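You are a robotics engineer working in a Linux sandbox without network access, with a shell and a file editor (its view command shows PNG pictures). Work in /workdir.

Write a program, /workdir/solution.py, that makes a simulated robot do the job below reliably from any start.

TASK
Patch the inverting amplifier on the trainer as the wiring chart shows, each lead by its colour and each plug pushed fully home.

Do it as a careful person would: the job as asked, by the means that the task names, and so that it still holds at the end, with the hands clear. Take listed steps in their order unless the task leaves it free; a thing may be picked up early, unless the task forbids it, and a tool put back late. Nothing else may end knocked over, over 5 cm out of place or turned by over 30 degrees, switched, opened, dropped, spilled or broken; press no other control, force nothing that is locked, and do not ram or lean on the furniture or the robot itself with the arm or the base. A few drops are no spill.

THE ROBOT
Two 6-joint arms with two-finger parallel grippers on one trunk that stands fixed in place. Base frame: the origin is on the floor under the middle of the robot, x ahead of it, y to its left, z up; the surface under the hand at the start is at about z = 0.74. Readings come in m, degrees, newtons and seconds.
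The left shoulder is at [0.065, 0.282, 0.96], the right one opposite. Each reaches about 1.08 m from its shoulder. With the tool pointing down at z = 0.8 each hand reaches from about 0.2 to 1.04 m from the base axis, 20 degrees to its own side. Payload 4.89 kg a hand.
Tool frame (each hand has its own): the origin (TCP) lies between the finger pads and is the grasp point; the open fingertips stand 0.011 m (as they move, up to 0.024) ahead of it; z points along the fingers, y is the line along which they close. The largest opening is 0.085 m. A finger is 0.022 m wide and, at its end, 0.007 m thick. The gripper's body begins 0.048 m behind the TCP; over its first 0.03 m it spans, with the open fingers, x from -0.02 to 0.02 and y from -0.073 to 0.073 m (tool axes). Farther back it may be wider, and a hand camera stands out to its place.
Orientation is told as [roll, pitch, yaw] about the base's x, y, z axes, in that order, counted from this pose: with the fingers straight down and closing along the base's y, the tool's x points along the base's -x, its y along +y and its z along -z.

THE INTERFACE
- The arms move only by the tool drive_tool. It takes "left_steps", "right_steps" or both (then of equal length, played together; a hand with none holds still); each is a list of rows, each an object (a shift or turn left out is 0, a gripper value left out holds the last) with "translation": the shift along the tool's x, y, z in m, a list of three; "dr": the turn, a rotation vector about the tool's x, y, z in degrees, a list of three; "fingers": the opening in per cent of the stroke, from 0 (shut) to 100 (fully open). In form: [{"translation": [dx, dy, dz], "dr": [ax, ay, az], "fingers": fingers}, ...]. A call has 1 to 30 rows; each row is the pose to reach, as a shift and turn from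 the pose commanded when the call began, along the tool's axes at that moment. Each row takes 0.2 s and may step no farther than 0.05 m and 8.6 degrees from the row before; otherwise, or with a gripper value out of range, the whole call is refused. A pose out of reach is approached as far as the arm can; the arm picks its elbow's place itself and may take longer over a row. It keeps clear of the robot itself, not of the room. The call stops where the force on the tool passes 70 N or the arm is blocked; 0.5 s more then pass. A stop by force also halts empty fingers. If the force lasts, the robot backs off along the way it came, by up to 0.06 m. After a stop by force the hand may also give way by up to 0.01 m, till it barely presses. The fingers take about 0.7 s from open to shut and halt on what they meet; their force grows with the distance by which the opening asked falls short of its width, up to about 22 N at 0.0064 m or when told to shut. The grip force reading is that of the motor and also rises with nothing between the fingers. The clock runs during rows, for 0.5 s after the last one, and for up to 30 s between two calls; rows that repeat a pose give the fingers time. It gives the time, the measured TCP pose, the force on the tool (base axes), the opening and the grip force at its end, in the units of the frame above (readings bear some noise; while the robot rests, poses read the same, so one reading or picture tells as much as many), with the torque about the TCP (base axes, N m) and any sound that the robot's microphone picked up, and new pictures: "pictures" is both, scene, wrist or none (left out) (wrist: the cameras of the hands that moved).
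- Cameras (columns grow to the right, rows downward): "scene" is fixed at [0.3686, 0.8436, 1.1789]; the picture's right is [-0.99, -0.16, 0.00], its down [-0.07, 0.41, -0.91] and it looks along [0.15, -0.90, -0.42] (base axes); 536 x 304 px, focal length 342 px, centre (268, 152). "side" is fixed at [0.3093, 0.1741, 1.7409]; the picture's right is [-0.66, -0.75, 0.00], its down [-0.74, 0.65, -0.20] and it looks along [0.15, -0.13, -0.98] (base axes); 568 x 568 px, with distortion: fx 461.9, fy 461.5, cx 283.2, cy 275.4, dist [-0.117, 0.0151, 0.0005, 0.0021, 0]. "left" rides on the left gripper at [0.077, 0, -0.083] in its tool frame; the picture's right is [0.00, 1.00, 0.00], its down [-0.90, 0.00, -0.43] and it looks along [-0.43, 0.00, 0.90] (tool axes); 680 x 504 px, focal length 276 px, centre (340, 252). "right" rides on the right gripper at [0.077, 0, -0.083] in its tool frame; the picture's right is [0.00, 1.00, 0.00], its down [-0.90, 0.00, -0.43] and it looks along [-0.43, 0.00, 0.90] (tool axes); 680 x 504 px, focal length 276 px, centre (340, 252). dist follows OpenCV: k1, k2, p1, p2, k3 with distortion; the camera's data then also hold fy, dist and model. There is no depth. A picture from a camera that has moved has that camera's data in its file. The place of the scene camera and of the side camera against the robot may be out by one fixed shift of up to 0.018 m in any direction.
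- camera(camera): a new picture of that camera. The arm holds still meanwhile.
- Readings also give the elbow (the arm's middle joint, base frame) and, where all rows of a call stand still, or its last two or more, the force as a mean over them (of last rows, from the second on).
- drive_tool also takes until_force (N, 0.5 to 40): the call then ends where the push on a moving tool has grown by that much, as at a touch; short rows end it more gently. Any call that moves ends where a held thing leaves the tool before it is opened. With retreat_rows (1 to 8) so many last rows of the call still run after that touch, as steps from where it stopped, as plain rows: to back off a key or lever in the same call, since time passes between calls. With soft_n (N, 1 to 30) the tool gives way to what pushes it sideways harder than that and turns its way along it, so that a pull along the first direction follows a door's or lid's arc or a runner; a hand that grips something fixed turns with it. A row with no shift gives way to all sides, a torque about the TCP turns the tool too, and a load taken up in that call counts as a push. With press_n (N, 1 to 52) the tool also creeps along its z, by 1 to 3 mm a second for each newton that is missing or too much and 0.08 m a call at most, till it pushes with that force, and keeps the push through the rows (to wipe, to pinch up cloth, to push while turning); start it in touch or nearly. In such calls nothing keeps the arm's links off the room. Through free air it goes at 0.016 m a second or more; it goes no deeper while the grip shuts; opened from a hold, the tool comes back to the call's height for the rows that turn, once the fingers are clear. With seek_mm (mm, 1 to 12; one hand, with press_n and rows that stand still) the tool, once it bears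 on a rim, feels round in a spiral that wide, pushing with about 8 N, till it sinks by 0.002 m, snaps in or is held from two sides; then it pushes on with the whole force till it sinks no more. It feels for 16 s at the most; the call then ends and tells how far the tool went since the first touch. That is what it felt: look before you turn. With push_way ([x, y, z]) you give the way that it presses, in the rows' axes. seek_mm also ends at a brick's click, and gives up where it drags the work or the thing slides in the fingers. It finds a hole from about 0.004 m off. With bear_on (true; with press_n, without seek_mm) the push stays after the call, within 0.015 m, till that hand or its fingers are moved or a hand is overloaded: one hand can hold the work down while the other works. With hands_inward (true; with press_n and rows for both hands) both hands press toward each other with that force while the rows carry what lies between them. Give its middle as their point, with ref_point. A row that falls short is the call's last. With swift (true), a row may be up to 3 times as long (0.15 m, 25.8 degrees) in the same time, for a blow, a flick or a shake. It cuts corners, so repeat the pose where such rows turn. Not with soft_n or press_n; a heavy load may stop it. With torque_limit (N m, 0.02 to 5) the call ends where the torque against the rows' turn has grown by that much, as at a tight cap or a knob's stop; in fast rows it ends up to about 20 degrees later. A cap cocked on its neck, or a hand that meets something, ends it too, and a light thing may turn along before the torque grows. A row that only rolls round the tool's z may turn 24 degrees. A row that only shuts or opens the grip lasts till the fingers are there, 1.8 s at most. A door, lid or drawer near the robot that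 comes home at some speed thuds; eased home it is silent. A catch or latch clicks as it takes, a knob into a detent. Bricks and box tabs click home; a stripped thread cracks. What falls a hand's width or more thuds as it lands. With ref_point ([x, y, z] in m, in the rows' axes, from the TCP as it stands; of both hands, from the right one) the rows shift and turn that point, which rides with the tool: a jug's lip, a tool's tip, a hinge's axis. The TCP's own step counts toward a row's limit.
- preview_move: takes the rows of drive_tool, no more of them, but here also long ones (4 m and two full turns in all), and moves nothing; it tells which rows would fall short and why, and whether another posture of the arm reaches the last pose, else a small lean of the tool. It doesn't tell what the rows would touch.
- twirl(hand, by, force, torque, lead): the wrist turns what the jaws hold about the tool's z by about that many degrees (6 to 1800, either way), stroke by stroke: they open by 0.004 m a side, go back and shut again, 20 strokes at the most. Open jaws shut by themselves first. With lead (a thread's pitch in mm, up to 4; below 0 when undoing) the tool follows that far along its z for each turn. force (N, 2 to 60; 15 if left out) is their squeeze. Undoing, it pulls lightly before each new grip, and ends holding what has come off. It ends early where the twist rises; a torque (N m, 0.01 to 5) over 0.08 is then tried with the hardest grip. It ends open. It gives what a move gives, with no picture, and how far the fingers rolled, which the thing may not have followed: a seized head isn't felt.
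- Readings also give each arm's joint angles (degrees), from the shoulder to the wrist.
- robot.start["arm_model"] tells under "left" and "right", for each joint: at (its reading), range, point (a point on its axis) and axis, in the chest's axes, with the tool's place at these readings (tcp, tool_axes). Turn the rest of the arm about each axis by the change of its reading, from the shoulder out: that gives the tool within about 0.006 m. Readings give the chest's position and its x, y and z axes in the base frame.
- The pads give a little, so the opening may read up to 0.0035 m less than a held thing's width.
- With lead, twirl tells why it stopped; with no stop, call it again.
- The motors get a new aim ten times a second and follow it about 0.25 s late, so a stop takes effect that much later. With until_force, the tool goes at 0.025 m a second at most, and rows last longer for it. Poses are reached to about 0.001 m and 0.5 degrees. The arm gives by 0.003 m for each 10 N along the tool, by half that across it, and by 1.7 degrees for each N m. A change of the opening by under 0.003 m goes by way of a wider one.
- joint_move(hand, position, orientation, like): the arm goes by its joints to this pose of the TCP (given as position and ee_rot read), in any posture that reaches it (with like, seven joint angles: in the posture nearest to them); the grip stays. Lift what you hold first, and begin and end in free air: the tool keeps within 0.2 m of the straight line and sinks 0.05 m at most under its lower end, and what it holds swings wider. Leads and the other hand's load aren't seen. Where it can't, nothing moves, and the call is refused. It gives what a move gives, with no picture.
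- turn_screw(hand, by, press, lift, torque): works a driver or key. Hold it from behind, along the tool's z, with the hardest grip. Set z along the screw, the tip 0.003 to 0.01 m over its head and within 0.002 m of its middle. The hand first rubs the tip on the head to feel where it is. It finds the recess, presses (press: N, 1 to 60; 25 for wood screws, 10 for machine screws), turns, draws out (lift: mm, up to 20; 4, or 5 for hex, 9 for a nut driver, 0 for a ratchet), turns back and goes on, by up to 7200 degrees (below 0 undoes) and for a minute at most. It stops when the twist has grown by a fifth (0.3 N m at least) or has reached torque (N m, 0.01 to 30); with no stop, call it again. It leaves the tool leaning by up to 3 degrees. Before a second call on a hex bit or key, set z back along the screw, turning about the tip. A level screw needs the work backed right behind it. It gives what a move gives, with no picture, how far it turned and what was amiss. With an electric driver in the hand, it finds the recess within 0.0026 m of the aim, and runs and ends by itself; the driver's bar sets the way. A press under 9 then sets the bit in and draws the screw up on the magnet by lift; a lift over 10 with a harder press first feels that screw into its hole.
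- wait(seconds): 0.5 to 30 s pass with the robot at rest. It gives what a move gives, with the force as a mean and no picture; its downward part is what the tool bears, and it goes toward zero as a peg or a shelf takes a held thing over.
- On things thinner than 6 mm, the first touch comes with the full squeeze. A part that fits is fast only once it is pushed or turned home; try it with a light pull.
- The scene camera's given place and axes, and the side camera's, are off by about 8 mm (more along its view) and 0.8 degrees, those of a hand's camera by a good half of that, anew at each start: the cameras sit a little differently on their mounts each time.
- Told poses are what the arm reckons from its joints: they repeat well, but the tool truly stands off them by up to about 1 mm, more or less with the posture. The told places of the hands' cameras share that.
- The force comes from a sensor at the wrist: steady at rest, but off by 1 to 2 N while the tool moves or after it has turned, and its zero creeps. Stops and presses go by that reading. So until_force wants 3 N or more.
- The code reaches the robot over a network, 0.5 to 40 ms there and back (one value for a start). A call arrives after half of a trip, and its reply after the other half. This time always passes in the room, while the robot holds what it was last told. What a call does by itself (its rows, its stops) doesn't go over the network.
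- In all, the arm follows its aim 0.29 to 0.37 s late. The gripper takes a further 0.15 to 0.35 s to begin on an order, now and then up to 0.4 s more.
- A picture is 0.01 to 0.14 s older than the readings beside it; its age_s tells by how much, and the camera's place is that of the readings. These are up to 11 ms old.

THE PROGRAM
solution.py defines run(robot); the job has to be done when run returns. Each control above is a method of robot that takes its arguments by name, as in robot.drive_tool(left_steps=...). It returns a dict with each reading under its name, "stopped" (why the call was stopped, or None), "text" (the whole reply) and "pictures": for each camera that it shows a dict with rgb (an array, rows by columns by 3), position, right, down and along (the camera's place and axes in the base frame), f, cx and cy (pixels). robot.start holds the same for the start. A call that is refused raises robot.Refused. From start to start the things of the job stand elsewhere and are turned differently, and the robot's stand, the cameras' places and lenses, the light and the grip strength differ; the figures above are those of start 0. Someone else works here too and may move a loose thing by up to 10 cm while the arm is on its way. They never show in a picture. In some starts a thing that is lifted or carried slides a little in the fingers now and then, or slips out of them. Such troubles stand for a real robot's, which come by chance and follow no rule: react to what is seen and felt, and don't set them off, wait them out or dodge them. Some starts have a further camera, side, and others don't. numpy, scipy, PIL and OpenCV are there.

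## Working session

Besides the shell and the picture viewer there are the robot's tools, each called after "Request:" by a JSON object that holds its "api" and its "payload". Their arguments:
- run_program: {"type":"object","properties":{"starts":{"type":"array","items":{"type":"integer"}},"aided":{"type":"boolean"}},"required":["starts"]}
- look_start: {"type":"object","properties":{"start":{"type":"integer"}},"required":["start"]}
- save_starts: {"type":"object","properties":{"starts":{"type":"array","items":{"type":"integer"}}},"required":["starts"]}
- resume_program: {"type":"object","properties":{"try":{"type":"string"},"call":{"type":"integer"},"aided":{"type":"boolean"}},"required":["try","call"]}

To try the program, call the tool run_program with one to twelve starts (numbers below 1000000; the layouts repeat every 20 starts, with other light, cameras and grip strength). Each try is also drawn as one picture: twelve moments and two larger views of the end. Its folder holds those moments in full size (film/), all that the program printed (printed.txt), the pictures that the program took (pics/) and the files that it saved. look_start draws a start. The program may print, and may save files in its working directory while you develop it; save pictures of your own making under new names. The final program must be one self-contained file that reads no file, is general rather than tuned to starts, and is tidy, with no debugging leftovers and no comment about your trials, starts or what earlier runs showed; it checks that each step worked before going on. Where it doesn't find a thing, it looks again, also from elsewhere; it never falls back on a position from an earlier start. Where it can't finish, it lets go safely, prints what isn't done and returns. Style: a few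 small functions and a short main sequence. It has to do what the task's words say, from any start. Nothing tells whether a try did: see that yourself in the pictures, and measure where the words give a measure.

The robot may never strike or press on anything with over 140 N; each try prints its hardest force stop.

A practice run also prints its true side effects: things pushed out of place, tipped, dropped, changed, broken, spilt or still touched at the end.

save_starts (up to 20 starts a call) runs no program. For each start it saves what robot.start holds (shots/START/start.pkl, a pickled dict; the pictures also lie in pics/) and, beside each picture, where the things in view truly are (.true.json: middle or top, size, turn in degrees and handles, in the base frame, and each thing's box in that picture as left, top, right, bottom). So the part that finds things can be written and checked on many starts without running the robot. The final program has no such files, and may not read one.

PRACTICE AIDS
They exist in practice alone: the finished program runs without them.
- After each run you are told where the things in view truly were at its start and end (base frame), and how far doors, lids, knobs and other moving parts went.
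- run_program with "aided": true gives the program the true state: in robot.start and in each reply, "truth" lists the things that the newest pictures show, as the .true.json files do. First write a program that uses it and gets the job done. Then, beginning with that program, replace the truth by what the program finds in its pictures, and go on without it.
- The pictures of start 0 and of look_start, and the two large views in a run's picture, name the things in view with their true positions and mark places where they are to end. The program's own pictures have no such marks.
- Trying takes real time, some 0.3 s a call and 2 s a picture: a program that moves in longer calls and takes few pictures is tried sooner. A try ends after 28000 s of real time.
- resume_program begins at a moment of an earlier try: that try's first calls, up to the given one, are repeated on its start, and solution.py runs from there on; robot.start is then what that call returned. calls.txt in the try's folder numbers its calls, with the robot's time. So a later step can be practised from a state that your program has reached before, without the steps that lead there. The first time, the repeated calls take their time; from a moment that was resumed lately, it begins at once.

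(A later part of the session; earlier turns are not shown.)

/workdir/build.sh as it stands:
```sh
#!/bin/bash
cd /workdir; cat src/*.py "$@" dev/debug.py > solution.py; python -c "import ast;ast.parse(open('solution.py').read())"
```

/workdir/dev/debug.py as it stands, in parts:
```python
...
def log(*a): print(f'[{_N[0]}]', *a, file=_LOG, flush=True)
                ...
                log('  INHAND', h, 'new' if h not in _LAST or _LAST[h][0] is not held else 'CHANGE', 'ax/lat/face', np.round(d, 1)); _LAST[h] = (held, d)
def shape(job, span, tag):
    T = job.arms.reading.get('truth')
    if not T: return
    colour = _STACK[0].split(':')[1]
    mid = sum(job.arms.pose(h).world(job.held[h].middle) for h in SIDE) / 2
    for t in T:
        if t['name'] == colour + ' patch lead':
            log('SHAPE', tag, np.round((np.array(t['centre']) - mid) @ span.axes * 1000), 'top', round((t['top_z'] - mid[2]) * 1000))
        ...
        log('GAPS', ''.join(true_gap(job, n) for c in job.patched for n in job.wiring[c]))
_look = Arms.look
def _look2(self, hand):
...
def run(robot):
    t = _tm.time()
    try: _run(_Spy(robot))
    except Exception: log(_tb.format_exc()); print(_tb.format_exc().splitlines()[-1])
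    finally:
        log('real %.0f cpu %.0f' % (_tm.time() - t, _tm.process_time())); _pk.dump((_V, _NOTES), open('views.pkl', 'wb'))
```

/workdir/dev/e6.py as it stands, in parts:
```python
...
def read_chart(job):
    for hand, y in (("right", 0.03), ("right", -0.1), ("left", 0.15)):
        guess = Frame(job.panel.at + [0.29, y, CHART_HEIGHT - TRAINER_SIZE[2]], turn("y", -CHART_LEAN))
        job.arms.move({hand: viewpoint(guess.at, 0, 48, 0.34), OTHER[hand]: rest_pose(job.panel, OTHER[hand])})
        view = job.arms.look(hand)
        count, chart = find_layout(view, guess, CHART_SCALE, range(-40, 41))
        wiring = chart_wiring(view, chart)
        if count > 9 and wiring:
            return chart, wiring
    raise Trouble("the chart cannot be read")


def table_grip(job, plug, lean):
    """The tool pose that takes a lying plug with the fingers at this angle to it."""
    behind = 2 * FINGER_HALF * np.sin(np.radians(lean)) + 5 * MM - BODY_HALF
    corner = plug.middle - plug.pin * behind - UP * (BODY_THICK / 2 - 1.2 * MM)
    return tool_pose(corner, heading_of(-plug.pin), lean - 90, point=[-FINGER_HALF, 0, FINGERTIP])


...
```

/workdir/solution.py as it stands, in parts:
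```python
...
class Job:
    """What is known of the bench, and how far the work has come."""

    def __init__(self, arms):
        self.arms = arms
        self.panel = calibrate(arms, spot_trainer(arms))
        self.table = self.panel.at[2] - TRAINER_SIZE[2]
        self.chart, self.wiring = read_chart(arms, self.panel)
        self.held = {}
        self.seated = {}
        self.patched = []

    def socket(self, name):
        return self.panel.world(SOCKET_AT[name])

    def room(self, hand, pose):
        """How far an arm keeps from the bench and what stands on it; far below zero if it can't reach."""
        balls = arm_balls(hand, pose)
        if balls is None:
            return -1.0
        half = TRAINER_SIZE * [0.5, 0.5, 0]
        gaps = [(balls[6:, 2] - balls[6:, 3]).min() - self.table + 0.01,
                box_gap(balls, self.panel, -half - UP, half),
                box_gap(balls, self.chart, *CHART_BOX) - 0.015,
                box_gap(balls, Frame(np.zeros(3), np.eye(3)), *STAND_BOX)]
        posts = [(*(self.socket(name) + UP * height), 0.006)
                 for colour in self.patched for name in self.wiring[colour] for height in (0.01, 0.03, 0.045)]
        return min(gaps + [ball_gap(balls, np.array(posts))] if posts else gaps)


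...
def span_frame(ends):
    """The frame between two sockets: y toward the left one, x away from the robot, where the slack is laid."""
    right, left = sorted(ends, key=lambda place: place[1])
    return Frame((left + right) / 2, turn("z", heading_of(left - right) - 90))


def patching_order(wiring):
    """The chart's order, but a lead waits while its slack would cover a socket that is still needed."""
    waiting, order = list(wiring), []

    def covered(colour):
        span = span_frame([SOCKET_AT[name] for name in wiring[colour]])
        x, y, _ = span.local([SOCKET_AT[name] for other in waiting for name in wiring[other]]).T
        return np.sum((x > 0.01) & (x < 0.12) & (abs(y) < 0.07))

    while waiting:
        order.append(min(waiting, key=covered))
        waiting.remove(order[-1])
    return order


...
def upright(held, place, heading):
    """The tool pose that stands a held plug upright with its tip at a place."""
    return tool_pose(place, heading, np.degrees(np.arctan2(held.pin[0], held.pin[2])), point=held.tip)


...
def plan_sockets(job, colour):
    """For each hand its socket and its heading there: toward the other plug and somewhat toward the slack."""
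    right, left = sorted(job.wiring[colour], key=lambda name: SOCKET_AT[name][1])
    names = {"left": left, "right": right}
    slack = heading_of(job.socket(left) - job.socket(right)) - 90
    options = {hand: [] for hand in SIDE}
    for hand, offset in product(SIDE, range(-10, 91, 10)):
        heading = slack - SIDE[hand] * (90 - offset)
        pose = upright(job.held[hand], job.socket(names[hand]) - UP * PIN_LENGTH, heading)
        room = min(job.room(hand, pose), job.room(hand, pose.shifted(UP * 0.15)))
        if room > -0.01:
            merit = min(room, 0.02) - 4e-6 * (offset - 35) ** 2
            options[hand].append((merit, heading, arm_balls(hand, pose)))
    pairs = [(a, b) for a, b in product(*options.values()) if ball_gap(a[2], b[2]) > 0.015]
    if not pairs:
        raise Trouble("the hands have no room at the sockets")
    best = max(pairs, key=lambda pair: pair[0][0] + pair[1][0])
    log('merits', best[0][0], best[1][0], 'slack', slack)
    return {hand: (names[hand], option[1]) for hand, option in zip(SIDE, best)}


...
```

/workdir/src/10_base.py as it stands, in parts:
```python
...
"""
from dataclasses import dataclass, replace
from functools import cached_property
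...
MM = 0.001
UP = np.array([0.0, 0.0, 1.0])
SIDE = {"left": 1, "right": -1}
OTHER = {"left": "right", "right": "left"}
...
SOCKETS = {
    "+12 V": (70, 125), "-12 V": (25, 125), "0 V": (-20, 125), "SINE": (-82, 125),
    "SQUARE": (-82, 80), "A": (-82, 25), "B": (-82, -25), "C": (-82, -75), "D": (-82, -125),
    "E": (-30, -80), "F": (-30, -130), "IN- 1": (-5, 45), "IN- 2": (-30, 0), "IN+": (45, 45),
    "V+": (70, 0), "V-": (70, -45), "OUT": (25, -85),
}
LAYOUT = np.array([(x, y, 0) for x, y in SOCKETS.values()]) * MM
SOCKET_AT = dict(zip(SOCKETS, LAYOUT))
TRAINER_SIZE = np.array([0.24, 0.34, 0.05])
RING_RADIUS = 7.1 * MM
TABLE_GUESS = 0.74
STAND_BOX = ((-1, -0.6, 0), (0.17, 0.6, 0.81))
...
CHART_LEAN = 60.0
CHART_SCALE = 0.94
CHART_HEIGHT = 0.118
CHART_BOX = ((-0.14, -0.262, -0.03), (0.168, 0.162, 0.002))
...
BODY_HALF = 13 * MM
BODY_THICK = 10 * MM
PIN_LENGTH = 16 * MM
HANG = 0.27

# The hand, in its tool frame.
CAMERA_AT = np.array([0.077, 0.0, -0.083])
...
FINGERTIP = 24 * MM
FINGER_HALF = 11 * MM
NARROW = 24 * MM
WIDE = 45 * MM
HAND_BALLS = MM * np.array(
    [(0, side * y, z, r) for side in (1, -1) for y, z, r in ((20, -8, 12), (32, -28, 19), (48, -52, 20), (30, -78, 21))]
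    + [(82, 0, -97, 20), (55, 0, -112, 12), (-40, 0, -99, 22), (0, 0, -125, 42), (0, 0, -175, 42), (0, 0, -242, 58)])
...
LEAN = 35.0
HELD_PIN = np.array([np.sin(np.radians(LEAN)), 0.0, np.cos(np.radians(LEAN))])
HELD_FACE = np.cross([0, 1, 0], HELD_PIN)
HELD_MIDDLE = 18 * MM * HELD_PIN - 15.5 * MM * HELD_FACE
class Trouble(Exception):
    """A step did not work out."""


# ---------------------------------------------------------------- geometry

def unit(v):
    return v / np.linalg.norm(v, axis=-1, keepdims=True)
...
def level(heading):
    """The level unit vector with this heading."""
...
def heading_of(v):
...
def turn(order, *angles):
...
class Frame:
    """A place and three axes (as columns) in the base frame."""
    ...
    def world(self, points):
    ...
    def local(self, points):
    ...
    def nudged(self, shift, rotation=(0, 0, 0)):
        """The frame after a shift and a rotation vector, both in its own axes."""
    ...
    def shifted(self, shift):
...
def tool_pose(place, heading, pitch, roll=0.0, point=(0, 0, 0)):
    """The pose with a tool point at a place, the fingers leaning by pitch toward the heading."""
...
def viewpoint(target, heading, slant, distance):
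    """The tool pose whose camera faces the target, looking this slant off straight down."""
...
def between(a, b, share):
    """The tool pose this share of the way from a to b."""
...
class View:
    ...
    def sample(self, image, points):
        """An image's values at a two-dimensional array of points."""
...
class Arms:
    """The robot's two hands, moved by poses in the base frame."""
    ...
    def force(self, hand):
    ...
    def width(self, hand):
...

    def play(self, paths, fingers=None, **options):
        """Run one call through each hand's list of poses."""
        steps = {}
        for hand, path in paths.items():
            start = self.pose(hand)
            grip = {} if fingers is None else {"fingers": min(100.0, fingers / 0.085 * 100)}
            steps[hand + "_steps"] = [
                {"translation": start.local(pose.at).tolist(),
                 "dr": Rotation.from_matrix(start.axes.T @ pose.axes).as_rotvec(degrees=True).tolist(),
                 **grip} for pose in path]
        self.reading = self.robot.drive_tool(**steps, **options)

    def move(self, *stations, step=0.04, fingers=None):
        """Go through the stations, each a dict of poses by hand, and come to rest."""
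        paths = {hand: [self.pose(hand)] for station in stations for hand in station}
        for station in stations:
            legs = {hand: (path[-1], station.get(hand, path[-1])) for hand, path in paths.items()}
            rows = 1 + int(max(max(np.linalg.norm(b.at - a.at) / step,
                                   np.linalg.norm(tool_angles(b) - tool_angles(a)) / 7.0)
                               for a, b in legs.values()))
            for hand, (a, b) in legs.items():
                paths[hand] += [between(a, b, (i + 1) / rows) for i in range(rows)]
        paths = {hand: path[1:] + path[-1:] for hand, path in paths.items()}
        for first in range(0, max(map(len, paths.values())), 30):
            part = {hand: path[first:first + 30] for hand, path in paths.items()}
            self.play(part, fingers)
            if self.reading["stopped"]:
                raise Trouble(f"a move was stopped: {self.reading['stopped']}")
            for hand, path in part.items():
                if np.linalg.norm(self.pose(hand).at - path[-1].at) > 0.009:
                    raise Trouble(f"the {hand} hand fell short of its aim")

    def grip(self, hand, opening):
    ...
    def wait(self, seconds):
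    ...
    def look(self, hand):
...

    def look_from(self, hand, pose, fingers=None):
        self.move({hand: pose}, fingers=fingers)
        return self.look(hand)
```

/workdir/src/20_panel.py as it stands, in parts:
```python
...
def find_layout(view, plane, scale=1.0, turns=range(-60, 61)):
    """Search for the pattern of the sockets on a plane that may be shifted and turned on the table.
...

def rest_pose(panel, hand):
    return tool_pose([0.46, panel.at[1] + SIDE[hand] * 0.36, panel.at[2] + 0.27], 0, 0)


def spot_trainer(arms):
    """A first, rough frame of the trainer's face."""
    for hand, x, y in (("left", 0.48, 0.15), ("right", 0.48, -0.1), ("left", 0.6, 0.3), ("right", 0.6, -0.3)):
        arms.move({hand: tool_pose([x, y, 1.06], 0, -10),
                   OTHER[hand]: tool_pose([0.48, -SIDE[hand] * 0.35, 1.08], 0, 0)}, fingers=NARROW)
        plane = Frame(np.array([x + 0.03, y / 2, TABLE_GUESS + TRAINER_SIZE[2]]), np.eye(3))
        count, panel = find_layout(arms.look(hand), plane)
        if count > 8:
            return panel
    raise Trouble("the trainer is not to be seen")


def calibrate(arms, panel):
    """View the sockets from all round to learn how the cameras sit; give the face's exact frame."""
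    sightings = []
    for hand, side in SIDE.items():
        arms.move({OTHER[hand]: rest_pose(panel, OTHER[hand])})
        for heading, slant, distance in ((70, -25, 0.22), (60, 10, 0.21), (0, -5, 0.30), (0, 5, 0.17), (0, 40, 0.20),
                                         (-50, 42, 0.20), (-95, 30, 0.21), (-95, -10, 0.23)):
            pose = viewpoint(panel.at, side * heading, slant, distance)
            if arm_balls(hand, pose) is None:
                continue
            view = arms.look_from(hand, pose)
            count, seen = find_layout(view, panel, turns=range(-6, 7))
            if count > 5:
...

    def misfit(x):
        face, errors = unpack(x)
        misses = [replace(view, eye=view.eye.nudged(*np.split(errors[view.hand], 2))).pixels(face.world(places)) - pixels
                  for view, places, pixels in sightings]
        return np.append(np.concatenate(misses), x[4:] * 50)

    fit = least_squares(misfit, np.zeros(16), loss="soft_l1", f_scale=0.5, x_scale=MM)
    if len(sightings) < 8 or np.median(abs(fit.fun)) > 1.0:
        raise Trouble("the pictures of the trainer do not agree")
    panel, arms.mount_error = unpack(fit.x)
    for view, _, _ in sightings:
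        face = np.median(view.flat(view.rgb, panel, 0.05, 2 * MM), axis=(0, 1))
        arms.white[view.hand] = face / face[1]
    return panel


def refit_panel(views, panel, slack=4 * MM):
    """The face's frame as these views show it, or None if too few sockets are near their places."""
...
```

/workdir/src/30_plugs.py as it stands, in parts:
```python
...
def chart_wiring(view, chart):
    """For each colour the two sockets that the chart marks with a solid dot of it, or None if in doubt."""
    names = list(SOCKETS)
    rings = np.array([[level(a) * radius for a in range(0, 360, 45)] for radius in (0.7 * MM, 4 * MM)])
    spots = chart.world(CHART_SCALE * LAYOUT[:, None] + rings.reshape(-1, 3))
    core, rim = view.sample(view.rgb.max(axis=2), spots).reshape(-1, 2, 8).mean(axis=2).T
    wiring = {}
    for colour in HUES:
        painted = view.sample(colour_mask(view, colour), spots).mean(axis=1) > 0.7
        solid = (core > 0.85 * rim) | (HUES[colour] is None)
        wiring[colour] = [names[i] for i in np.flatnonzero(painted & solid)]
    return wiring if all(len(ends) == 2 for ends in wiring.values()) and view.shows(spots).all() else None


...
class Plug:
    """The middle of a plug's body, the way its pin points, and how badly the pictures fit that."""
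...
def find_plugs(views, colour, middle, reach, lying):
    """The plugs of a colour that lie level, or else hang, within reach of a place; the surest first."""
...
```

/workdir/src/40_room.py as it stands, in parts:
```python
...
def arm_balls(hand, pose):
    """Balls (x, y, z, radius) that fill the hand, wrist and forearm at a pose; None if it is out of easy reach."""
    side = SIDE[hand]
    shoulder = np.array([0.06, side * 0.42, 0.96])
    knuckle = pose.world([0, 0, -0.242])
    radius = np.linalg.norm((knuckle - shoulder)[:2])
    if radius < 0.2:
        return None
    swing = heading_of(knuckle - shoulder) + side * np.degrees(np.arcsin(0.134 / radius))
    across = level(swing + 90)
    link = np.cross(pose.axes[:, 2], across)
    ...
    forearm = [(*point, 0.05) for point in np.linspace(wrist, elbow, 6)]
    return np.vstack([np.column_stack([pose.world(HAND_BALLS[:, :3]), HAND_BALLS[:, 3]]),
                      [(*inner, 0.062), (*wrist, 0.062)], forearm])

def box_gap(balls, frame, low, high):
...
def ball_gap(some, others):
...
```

View /workdir/v/m.png

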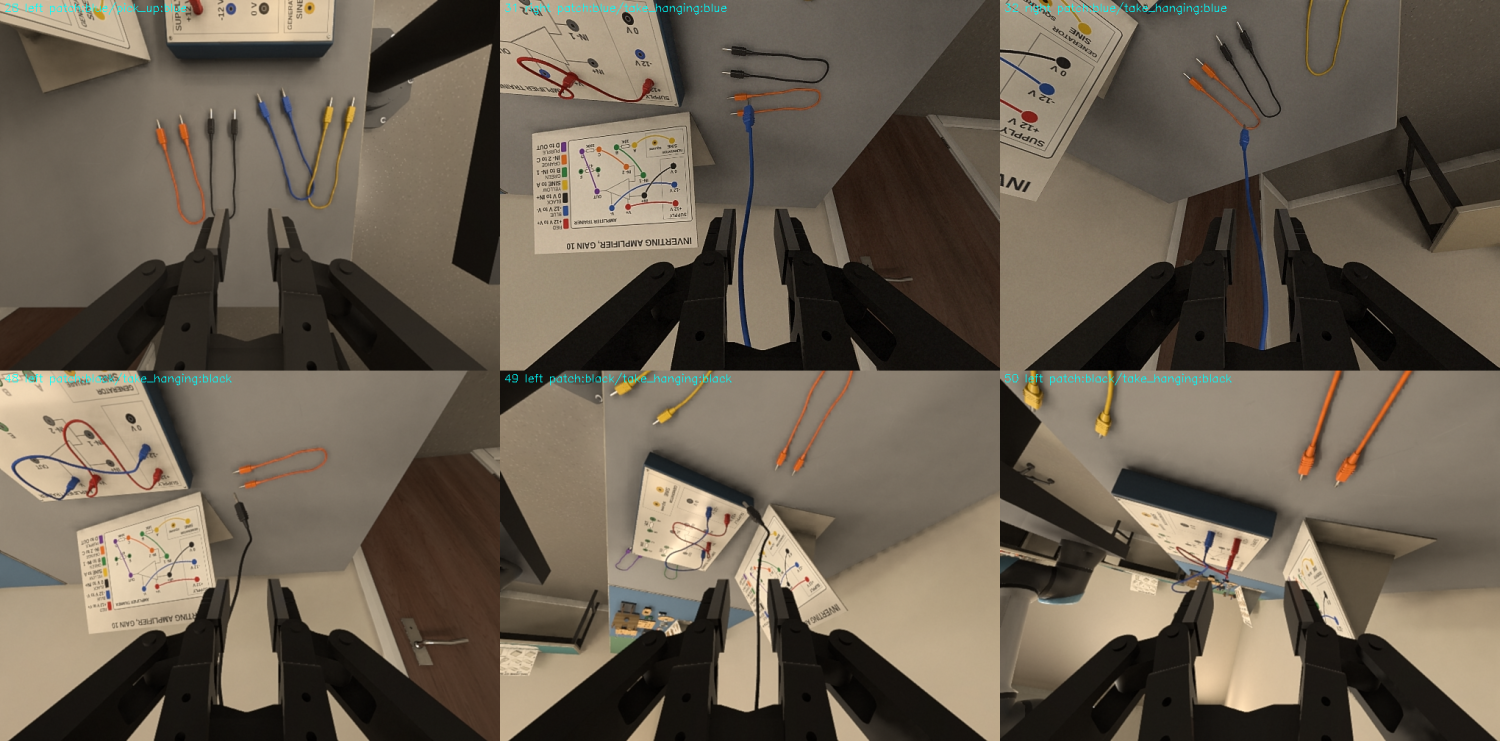

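```bash
cd /workdir; cp src/50_job.py dev/old_50.py; python - <<'E'
p='src/10_base.py'; s=open(p).read()
s=s.replace("from dataclasses import","from contextlib import suppress\nfrom dataclasses import")
s=s.replace('''    """A step did not work out."""
''','''    """A step did not work out."""


class FellShort(Trouble):
    """An arm could not go all the way."""
''')
s=s.replace("""        self.reading = self.robot.drive_tool(**steps, **options)
""","""        try:
            self.reading = self.robot.drive_tool(**steps, **options)
        except self.robot.Refused as refusal:
            raise Trouble(f"a move was refused: {refusal}") from refusal
""")
s=s.replace("/ 7.0)","/ 6.5)")
s=s.replace("""                if np.linalg.norm(self.pose(hand).at - path[-1].at) > 0.009:
                    raise Trouble(f"the {hand} hand fell short of its aim")
""","""                if np.linalg.norm(self.pose(hand).world(HAND_BALLS[:, :3]) - path[-1].world(HAND_BALLS[:, :3]), axis=1).max() > 0.015:
                    raise FellShort(f"the {hand} hand fell short of its aim")

    def feel(self, shifts, force):
        \"\"\"Shift the hands slowly; tell whether they got there without meeting this force.\"\"\"
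        rows = 1 + int(max(map(np.linalg.norm, shifts.values())) / 0.02)
        shares = [*np.arange(1, rows + 1) / rows, 1]
        self.play({hand: [self.pose(hand).shifted(shift * share) for share in shares] for hand, shift in shifts.items()},
                  until_force=force)
        return not self.reading["stopped"]
""")
s=s.replace("""    def look_from(self, hand, pose, fingers=None):
        self.move({hand: pose}, fingers=fingers)
""","""    def look_from(self, hand, *poses):
        \"\"\"Go through the poses, as far as the arm can, and take a picture.\"\"\"
        with suppress(FellShort):
            self.move(*({hand: pose} for pose in poses))
""")
s=s.replace("""    def play(self""","""    def heard(self, sound):
        return sound in str(self.reading.get("heard"))

    def play(self""")
s=s.replace("NARROW = 24","STIFFNESS = 2.4 / MM\nNARROW = 24")
open(p,'w').write(s)

p='src/20_panel.py'; s=open(p).read()
s=s.replace("""def rest_pose(panel, hand):
    return tool_pose([0.46, panel.at[1] + SIDE[hand] * 0.36, panel.at[2] + 0.27], 0, 0)
""","""def rest_pose(hand):
    return tool_pose([0.55, SIDE[hand] * 0.52, 1.15], 0, 0)
""")
s=s.replace("""        arms.move({hand: tool_pose([x, y, 1.06], 0, -10),
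                   OTHER[hand]: tool_pose([0.48, -SIDE[hand] * 0.35, 1.08], 0, 0)}, fingers=NARROW)
""","""        arms.move({hand: tool_pose([x, y, 1.06], 0, -10), OTHER[hand]: rest_pose(OTHER[hand])}, fingers=NARROW)
""")
s=s.replace("rest_pose(panel, OTHER[hand])","rest_pose(OTHER[hand])")
s=s.replace("np.median(abs(fit.fun)) > 1.0","np.percentile(abs(fit.fun), 90) > 2.0")
open(p,'w').write(s)

p='src/40_room.py'; s=open(p).read()
s=s.replace("fill the hand, wrist and forearm at a pose","fill a hand and its arm at a pose")
s=s.replace("""    return np.vstack([np.col""","""    upper_arm = [(*point, 0.06) for point in np.linspace(elbow, shoulder, 5) - side * 0.134 * across]
    return np.vstack([np.col""").replace("(*wrist, 0.062)], forearm])","(*wrist, 0.062), (*shoulder, 0.07)], forearm, upper_arm])")
open(p,'w').write(s)
E
cat > src/50_job.py <<'E'
# ---------------------------------------------------------------- the state of the job

class Job:
    """What is known of the bench, and how far the work has come."""

    def __init__(self, arms):
        self.arms = arms
        self.panel = calibrate(arms, spot_trainer(arms))
        self.table = self.panel.at[2] - TRAINER_SIZE[2]
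        self.chart, self.wiring = read_chart(arms, self.panel)
        self.held = {}
        self.missed = []
        self.patched = []

    def socket(self, colour, hand):
        """Where a hand's plug of this colour belongs."""
        return self.panel.world(self.wiring[colour][hand])

    def room(self, poses):
        """How far the arms keep from each other and the things on the bench; far below zero if out of reach."""
        bodies = [arm_balls(hand, pose) for hand, pose in poses.items()]
        if any(balls is None for balls in bodies):
            return -1.0
        posts = [(*(self.socket(colour, hand) + UP * height), 0.006)
                 for colour, hand, height in product(self.patched, SIDE, (0.01, 0.03, 0.045))]
        gaps = [ball_gap(*bodies) - 0.005] if len(bodies) == 2 else []
        for balls in bodies:
            gaps += [(balls[6:, 2] - balls[6:, 3]).min() - self.table + 0.01,
                     box_gap(balls, self.panel, *TRAINER_BOX),
                     box_gap(balls, self.chart, *CHART_BOX) - 0.015,
                     box_gap(balls, Frame(np.zeros(3), np.eye(3)), *STAND_BOX),
                     ball_gap(balls, np.array(posts)) if posts else 1.0]
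        return min(gaps)

    def check_hold(self):
        """Note a plug that has left the fingers."""
        lost = [hand for hand in self.held if self.arms.width(hand) < 1.5 * MM]
        for hand in lost:
            del self.held[hand]
        return not lost

    def distrust(self, hand):
        self.held[hand] = replace(self.held[hand], doubt=1.0)

    def track_trainer(self, views):
        """Bring the trainer's frame up to date; it is trouble if it has been moved."""
        before = self.panel
        panel = refit_panel(views, before)
        if panel is None:
            count, rough = max((find_layout(view, before, turns=range(-40, 41)) for view in views), key=lambda found: found[0])
            panel = refit_panel(views, rough, 7 * MM) if count > 3.5 else None
        if panel is None:
            raise Trouble("the sockets are not to be seen")
        self.panel = panel
        if abs(panel.world(LAYOUT) - before.world(LAYOUT)).max() > 8 * MM:
            raise Trouble("the trainer has moved")


def read_chart(arms, panel):
    """The chart's frame, and for each colour the places on the trainer of its left and its right plug."""
    for hand, y, slant in (("right", 0.03, 48), ("right", -0.1, 48), ("left", 0.15, 48), ("left", 0.03, 58)):
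        guess = Frame(panel.at + [0.29, y, CHART_HEIGHT - TRAINER_SIZE[2]], turn("y", -CHART_LEAN))
        arms.move({OTHER[hand]: rest_pose(OTHER[hand])})
        view = arms.look_from(hand, viewpoint(guess.at, 0, slant, 0.34))
        count, chart = find_layout(view, guess, CHART_SCALE, range(-40, 41))
        wiring = chart_wiring(view, chart)
        if count > 9 and wiring:
            return chart, {colour: dict(zip(SIDE, sorted(ends, key=lambda place: -place[1]))) for colour, ends in wiring.items()}
    raise Trouble("the chart cannot be read")


def span_frame(left, right):
    """The frame between two sockets: y toward the left one, x away from the robot, where the slack is laid."""
    return Frame((left + right) / 2, turn("z", heading_of(left - right) - 90))


def patching_order(wiring):
    """The chart's order, but a lead waits while its slack would cover a socket that is still needed."""
    waiting, order = list(wiring), []

    def covered(colour):
        x, y, _ = span_frame(**wiring[colour]).local([wiring[other][hand] for other in waiting for hand in SIDE]).T
        return np.sum((x > 0.01) & (x < 0.12) & (abs(y) < 0.07))

    while waiting:
        order.append(min(waiting, key=covered))
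        waiting.remove(order[-1])
    return order


# ---------------------------------------------------------------- picking up the first plug

def crowding(view, plug):
    """The share of the ground beside a lying plug, where the fingers go, that is taken by something else."""
    along, across = np.meshgrid(np.arange(-24, 11, 2), [*range(-20, -9), *range(10, 21)])
    rgb = view.sample(view.rgb, plug.middle + MM * (along[..., None] * plug.pin + across[..., None] * np.cross(UP, plug.pin)))
    return np.mean(abs(rgb / (np.median(rgb, axis=(0, 1)) + 1) - 1).max(axis=2) > 0.3)


def survey(job, colour):
    """Look over the bench, from further places if need be; give the lead's lying plugs with their crowding."""
    arms = job.arms
    for x, y, heading, distance, limit in SURVEYS:
        spots = {hand: job.panel.at + [x, side * y, BODY_THICK / 2 - TRAINER_SIZE[2]] for hand, side in SIDE.items()}
        with suppress(FellShort):
            arms.move({hand: viewpoint(spots[hand], side * heading, -5, distance) for hand, side in SIDE.items()}, fingers=NARROW)
        found = []
        for hand in SIDE:
            view = arms.look(hand)
            plugs = find_plugs([view], colour, spots[hand], np.array([0.38, 0.26, 0]), True)
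            found += [(plug, crowding(view, plug)) for plug in plugs if plug.doubt < limit]
        if found:
            found.sort(key=lambda pair: pair[0].doubt)
            mates = [pair for pair in found if 0.01 < np.linalg.norm(pair[0].middle - found[0][0].middle) < 0.37]
            return dict(found[:1] + mates[:1])
    raise Trouble("the lead is not to be seen")


def table_grip(plug, lean):
    """The tool pose that takes a lying plug with the fingers at this angle to it."""
    behind = 2 * FINGER_HALF * np.sin(np.radians(lean)) + 5 * MM - BODY_HALF
    corner = plug.middle - plug.pin * behind - UP * (BODY_THICK / 2 - 1.2 * MM)
    return tool_pose(corner, heading_of(-plug.pin), lean - 90, point=[-FINGER_HALF, 0, FINGERTIP])


def choose_pick(job, plugs):
    """The hand, plug and lean to begin with.

    A lead keeps the bend that it lay in, so the choice of the plug decides to which side its slack will fall.
    """
    def merit(option):
        hand, plug, lean = option
        pose = table_grip(plug, lean)
        room = min(job.room({hand: pose.shifted(UP * height), OTHER[hand]: rest_pose(OTHER[hand])})
                   for height in (0, 0.1, 0.25, LIFT))
        bend = sum(np.cross(plug.pin, other.middle - plug.middle)[2] for other in plugs) * SIDE[hand]
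        misses = sum(np.linalg.norm(place - plug.middle) < 0.01 for place in job.missed)
        across = SIDE[hand] * (plug.middle[1] - job.panel.at[1]) < 0
        return 600 * min(room, 0.012) + 3 * (bend > 0) - (lean != LEAN) - abs(lean - 70) / 100 - across \
            - 4 * misses - 15 * plugs[plug] - 10 * max(plug.doubt, 0.15)

    return max(product(SIDE, plugs, (LEAN, 55, 70, 90)), key=merit)


def close_on(job, hand, plug, widest):
    """Shut the fingers on a plug and note how it sits in them."""
    arms = job.arms
    arms.grip(hand, 0)
    if not 8 * MM < arms.width(hand) < widest:
        arms.grip(hand, NARROW)
        raise Trouble("the fingers did not get the plug")
    pose = arms.pose(hand)
    job.held[hand] = Plug(pose.local(plug.middle) * [1, 0, 1], unit(plug.pin @ pose.axes * [1, 0, 1]))


def pick_up(job, colour):
    """Take one of the lead's plugs off the table."""
    arms = job.arms
    hand, plug, lean = choose_pick(job, survey(job, colour))
    if job.room({hand: table_grip(plug, lean)}) < -5 * MM:
        raise Trouble("no hand can get at the lead")
    arms.move({OTHER[hand]: rest_pose(OTHER[hand])})
    pose = viewpoint(plug.middle, heading_of(-plug.pin), max(lean - 80, -20), 0.2)
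    view = arms.look_from(hand, pose.shifted(UP * 0.15), pose)
    job.missed.append(plug.middle)
    plugs = [each for each in find_plugs([view], colour, plug.middle, np.array([0.008, 0.008, 0]), True)
             if each.pin @ plug.pin > 0.9]
    if not plugs:
        raise Trouble("the plug is no longer where it was seen")
    pose = table_grip(plugs[0], lean)
    arms.move({hand: pose.shifted(UP * 0.05)}, {hand: pose.shifted(UP * 0.02)})
    arms.feel({hand: pose.at - arms.pose(hand).at}, 6)
    if arms.pose(hand).at[2] > pose.at[2] + 4.5 * MM:
        raise Trouble("the fingers came down on something")
    close_on(job, hand, plugs[0], 12.5 * MM)
    job.missed.pop()
    if lean != LEAN:
        job.distrust(hand)
    arms.move({hand: pose.shifted(UP * 0.02)}, {hand: pose.shifted(UP * 0.1 - plug.pin * 0.02)}, step=0.015)


# ---------------------------------------------------------------- taking the second plug in the air

def facing(hand):
    return -SIDE[hand] * 80


def meeting_pose(spot, hand, height, back, pitch=LEAN):
    return tool_pose(spot + UP * height - level(facing(hand)) * back, facing(hand), pitch, point=HELD_MIDDLE)


def standby(spot, hand):
    return viewpoint(spot, facing(hand) * 0.6, 42, 0.33)


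def meeting_spot(job, near):
    """A place over the table beside the trainer where either hand can take a plug that hangs from the other."""
    ideal = job.panel.at + [0.03, np.copysign(0.30, near[1] - job.panel.at[1]), 0.19 - TRAINER_SIZE[2]]

    def merit(spot):
        stances = [{hand: meeting_pose(spot, hand, HANG + 0.03, 0.04), OTHER[hand]: pose} for hand in SIDE
                   for pose in (meeting_pose(spot, OTHER[hand], 0, -0.03), standby(spot, OTHER[hand]))]
        return 10 * min(0.02, *map(job.room, stances)) - np.linalg.norm(spot - ideal)

    return max((ideal + [x, y, 0] for x, y in product(np.arange(-0.15, 0.16, 0.03), repeat=2)), key=merit)


def hang_out(job, hand, spot):
    """Hold the lead up by this hand's plug alone, so that the other plug hangs at the spot."""
    arms = job.arms
    other = OTHER[hand]
    # A plug that has to be taken anew is held level, so that the cable gets no kink behind it.
    high = meeting_pose(spot, hand, HANG + 0.04, 0.05, 0) if job.held[hand].doubt else meeting_pose(spot, hand, HANG, 0.04)
    if other in job.held:
        arms.move({each: meeting_pose(spot, each, HANG / 2, 0.07) for each in SIDE},
                  {hand: high, other: meeting_pose(spot, other, 0.015, 0.02)}, step=0.025)
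        arms.grip(other, WIDE)
        del job.held[other]
        arms.move({other: meeting_pose(spot, other, 0.05, 0.09)}, step=0.015)
    else:
        pose = arms.pose(hand)
        lifted = pose.shifted(UP * max(job.table + LIFT - pose.at[2], 0))
        with suppress(FellShort):
            arms.move({hand: lifted}, step=0.015)
        arms.move({hand: high, other: standby(spot, other)}, step=0.02)


def spot_hanging(job, hand, colour, spot):
    """View the hanging plug against the bare table from three sides, till the views agree that it is at rest."""
    arms = job.arms
    arms.grip(hand, NARROW)
    for slant, limit in ((42, 0.15), (47, 0.18), (38, 0.22), (50, 0.28)):
        poses = []
        for heading in -SIDE[hand] * np.arange(-40, 81, 10):
            pose = viewpoint(spot, heading, slant, 0.27)
            beyond = spot + np.outer(np.arange(0, 0.3, 0.02), unit(spot - pose.world(CAMERA_AT)))
            is_clear = box_gap(np.pad(beyond, ((0, 0), (0, 1))), job.panel, *TRAINER_BOX) > 0.035
            if job.room({hand: pose, OTHER[hand]: arms.pose(OTHER[hand])}) > 0 and (is_clear or len(poses) < 6):
                poses = poses[-7:] + [pose]
        if len(poses) < 4:
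            continue
        arms.wait(2)
        views = [arms.look_from(hand, poses[len(poses) // 2], pose) for pose in (poses[0], poses[len(poses) // 2], poses[-1])]
        if not job.check_hold():
            raise Trouble("the lead has slipped out of the fingers")
        plugs = find_plugs(views, colour, spot, np.array([0.06, 0.06, 0.07]), False)
        if plugs and plugs[0].doubt < limit:
            return plugs[0]
    put_down(job)
    raise Trouble("no plug is seen hanging free")


def hanging_grip(plug, heading):
    """The tool pose that takes an upright plug in the way that it is held for plugging in."""
    across = unit(np.cross(level(heading), plug.pin))
    axes = np.column_stack([plug.pin, across, np.cross(across, plug.pin)]) @ np.array([HELD_PIN, [0, 1, 0], HELD_FACE])
    return Frame(plug.middle - axes @ HELD_MIDDLE, axes)


def take_hanging(job, hand, plug):
    arms = job.arms
    poses = [hanging_grip(plug, facing(hand) + SIDE[hand] * offset) for offset in (0, 20, -20, 40, 60)]
    pose = max(poses, key=lambda each: min(job.room({hand: each, OTHER[hand]: arms.pose(OTHER[hand])}), 0.015))
    before = pose.nudged(HELD_FACE * 0.05)
    arms.move({hand: between(arms.pose(hand), before, 0.5).nudged(HELD_FACE * 0.02)}, {hand: before}, fingers=WIDE)
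    arms.move({hand: pose}, step=0.015)
    close_on(job, hand, plug, 16 * MM)


def take_both_plugs(job, colour):
    """Pass the lead from hand to hand till each has a plug in a known grip."""
    spot = meeting_spot(job, job.arms.pose(next(iter(job.held))).at)
    while len(job.held) < 2 or any(plug.doubt for plug in job.held.values()):
        holder = min(job.held, key=lambda hand: job.held[hand].doubt)
        hang_out(job, holder, spot)
        take_hanging(job, OTHER[holder], spot_hanging(job, OTHER[holder], colour, spot))
        job.check_hold()


# ---------------------------------------------------------------- plugging in

def upright(held, place, heading):
    """The tool pose that stands a held plug upright with its tip at a place."""
    return tool_pose(place, heading, np.degrees(np.arctan2(held.pin[0], held.pin[2])), point=held.tip)


def socket_headings(job, colour):
    """Each hand's heading at its socket: toward the other plug and somewhat toward the slack."""
    slack = heading_of(job.socket(colour, "left") - job.socket(colour, "right")) - 90

    def headings(offsets):
        return {hand: slack - SIDE[hand] * (90 - offset) for hand, offset in zip(SIDE, offsets)}

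    def room(offsets):
        return min(job.room({hand: upright(Plug(HELD_MIDDLE, HELD_PIN), job.socket(colour, hand) + UP * height, heading)
                             for hand, heading in headings(offsets).items()}) for height in (-PIN_LENGTH, HOVER))

    best = max(product(range(-10, 91, 10), repeat=2),
               key=lambda offsets: min(room(offsets), 0.018) - 2e-6 * sum((offset - 35) ** 2 for offset in offsets))
    log('room', room(best), best)
    if room(best) < -5 * MM:
        raise Trouble("the hands have no room at the sockets")
    return headings(best)


def over_sockets(job, colour, headings, height):
    return {hand: upright(job.held[hand], job.socket(colour, hand) + UP * height, heading)
            for hand, heading in headings.items()}


def carry_over(job, colour, headings):
    """Bring both plugs over their sockets and lower them together."""
    arms = job.arms
    high = over_sockets(job, colour, headings, HOVER)
    apart = 0.2 * abs(arms.pose("left").at[2] - arms.pose("right").at[2])
    arms.move({hand: between(arms.pose(hand), high[hand], 0.5).shifted([0, side * apart, apart])
               for hand, side in SIDE.items()}, high, step=0.02)
    job.track_trainer([arms.look(hand) for hand in SIDE])
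    shape(job, colour, 'high')
    low = over_sockets(job, colour, headings, 0.025)
    if not arms.feel({hand: low[hand].at - arms.pose(hand).at for hand in SIDE}, 8) or not job.check_hold():
        raise Trouble("the plugs did not come down to the sockets")


def bear(arms, hand, free, push):
    """Press down with about this force more than the free reading."""
    for _ in range(3):
        lack = push - (arms.force(hand) - free)[2]
        if abs(lack) > 1.5 + 0.2 * push:
            arms.play({hand: [arms.pose(hand).shifted(-UP * lack / STIFFNESS)] * 3})


def push_home(arms, hand):
    """Feel for the socket under a held plug and press it in; it is home if it snaps in and does not spring back."""
    free = arms.force(hand)
    arms.play({hand: [arms.pose(hand)] * 2}, press_n=16, seek_mm=6, push_way=(-UP @ arms.pose(hand).axes).tolist())
    if not arms.heard("snap"):
        return False
    bear(arms, hand, free, 25)
    pressed = arms.pose(hand).at[2]
    bear(arms, hand, free, 1)
    log('spring', (arms.pose(hand).at[2] - pressed) * 1000)
    return arms.pose(hand).at[2] < pressed + 1 * MM


def insert(job, colour, hand, heading):
    """Plug in one hand's plug; if it won't go home, sweep any cable off the socket with its pin and try again."""
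    arms = job.arms
    for attempt in range(3):
        job.track_trainer([arms.look(each) for each in SIDE])
        pose = upright(job.held[hand], job.socket(colour, hand) + UP * 4 * MM, heading)
        if attempt:
            spiral = [level(angle) * min(angle / 360, 1) * 0.014 - UP * 3 * MM for angle in range(0, 721, 30)]
            arms.move(*({hand: pose.shifted(shift)} for shift in spiral), step=0.01)
        arms.move({hand: pose}, step=0.01)
        if not job.check_hold():
            raise Trouble("a plug has slipped out of the fingers")
        if push_home(arms, hand):
            return
        arms.feel({hand: UP * (pose.at[2] + 0.02 - arms.pose(hand).at[2])}, 30)
    job.distrust(hand)
    raise Trouble("a plug does not go home")


def withdraw(job):
    """Let go of the seated plugs and draw the hands out from among the loops without pulling at any."""
    arms = job.arms
    arms.play({hand: [arms.pose(hand)] * 3 for hand in SIDE}, NARROW)
    job.held = {}
    if not arms.feel({hand: -0.18 * arms.pose(hand).axes[:, 2] for hand in SIDE}, 4):
        arms.look('left'); arms.look('right')
        raise RuntimeError('snag')
    rise(job)


def rise(job):
    """Lift both hands clear of everything on the bench."""
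    arms = job.arms
    lack = max(job.table + 0.25 - arms.pose(hand).at[2] for hand in SIDE)
    low = [hand for hand in SIDE if arms.pose(hand).at[2] < job.table + 0.24]
    if low:
        arms.feel({hand: UP * lack for hand in low}, 20 if job.held else 5)
    job.check_hold()


def put_down(job):
    raise RuntimeError('put down')


def patch(job, colour):
    for attempt in range(5):
        try:
            if not job.held:
                pick_up(job, colour)
            take_both_plugs(job, colour)
            headings = socket_headings(job, colour)
            carry_over(job, colour, headings)
            for hand in SIDE:
                insert(job, colour, hand, headings[hand])
            job.patched.append(colour)
            withdraw(job)
            return
        except Trouble as trouble:
            log('TROUBLE', colour, trouble)
            rise(job)
    raise RuntimeError('gave up')


def run(robot):
    job = Job(Arms(robot))
    _JOB.append(job)
    for colour in patching_order(job.wiring):
        patch(job, colour)
    overview(job)
E
python - <<'E'
p='src/10_base.py'; s=open(p).read()
s=s.replace("SOCKET_AT = dict(zip(SOCKETS, LAYOUT))\n","")
s=s.replace("RING_RADIUS =","TRAINER_BOX = (TRAINER_SIZE * [-0.5, -0.5, -1], TRAINER_SIZE * [0.5, 0.5, 0])\nRING_RADIUS =",1)
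s=s.replace("HANG = 0.27\n","""
# Heights: of a held plug over the one that hangs from it, of a lifted lead over the table, of plugs on their way over the trainer.
HANG = 0.27
LIFT = 0.40
HOVER = 0.18

# Where each hand looks for a lead: x and y from the trainer, heading, distance, and the doubt that is let pass.
SURVEYS = ((0, 0.28, 90, 0.36, 0.2), (0.05, 0.3, 0, 0.36, 0.2), (0, 0.42, 90, 0.32, 0.25), (0.1, 0.3, 50, 0.3, 0.3),
           (-0.08, 0.3, 110, 0.3, 0.3))
""")
open(p,'w').write(s)
p='src/30_plugs.py'; s=open(p).read()
s=s.replace("    names = list(SOCKETS)\n","").replace("[names[i] for i in np.flatnonzero(painted & solid)]","LAYOUT[painted & solid]")
open(p,'w').write(s)
p='dev/debug.py'; s=open(p).read()
a=s.index("def shape("); b=s.index("_look = Arms.look")
s=s[:a]+'''def shape(job, colour, tag):
    span = span_frame(*(job.socket(colour, h) for h in SIDE))
    mid = sum(job.arms.pose(h).world(job.held[h].middle) for h in SIDE) / 2
    for t in _NOTES[-1][2] if _NOTES else []:
        if t['name'] == colour + ' patch lead':
            log('SHAPE', colour, np.round((np.array(t['centre']) - mid) @ span.axes * 1000), 'top', round((t['top_z'] - mid[2]) * 1000))
def overview(job):
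    job.arms.move({'left': viewpoint(job.panel.at, 0, 15, 0.32), 'right': rest_pose('right')})
    _STACK.append('done'); job.arms.look('left'); _STACK.pop()
'''+s[b:]
s=s.replace("""        log('real %.0f""","""        if _JOB: _NOTES.append(('job', -1, dict(at=_JOB[0].panel.at, axes=_JOB[0].panel.axes, wiring=_JOB[0].wiring, chart=(_JOB[0].chart.at, _JOB[0].chart.axes))))
        log('real %.0f""")
open(p,'w').write(s)
E
cat > dev/opt.py <<'E'

TRACE = ['read_chart','find_plugs','pick_up','choose_pick','hang_out','take_hanging','spot_hanging','socket_headings','insert','push_home','carry_over','withdraw','meeting_spot','patch','calibrate','rise','refit_panel']
E
./build.sh dev/opt.py; grep -E "until_force': 6" runs/013_start7/log.txt | head -3 | cut -c1-220;  grep -B1 -E "until_force': 6" runs/013_start7/log.txt | sed -n 4p | cut -c1-220
```

```text
[46]   drive t68 r [0.7102, -0.32, 0.7654] F[-0.1, 0.8, 0.8] w0.024 {'until_force': 6} stopped in row 2 (right hand): the force on the tool changed by as much as was asked; the commanded pose now lies on the row's line, 
[64]   drive t112 l [0.6904, 0.1232, 0.8613] F[0.4, 0.1, -0.3] w0.0144 | r [0.6999, -0.0327, 0.862] F[-0.7, -0.6, 0.2] w0.0108 {'until_force': 6}  
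[108]   drive t185 l [0.5852, 0.2442, 0.7631] F[-0.2, -0.1, -0.1] w0.024 {'until_force': 6}  
[63]   drive t110 l [0.6911, 0.1229, 0.8967] F[0.7, -1.3, -1.1] w0.0144 | r [0.6995, -0.0327, 0.8964] F[0.3, -2.9, 0.8] w0.0108   
```

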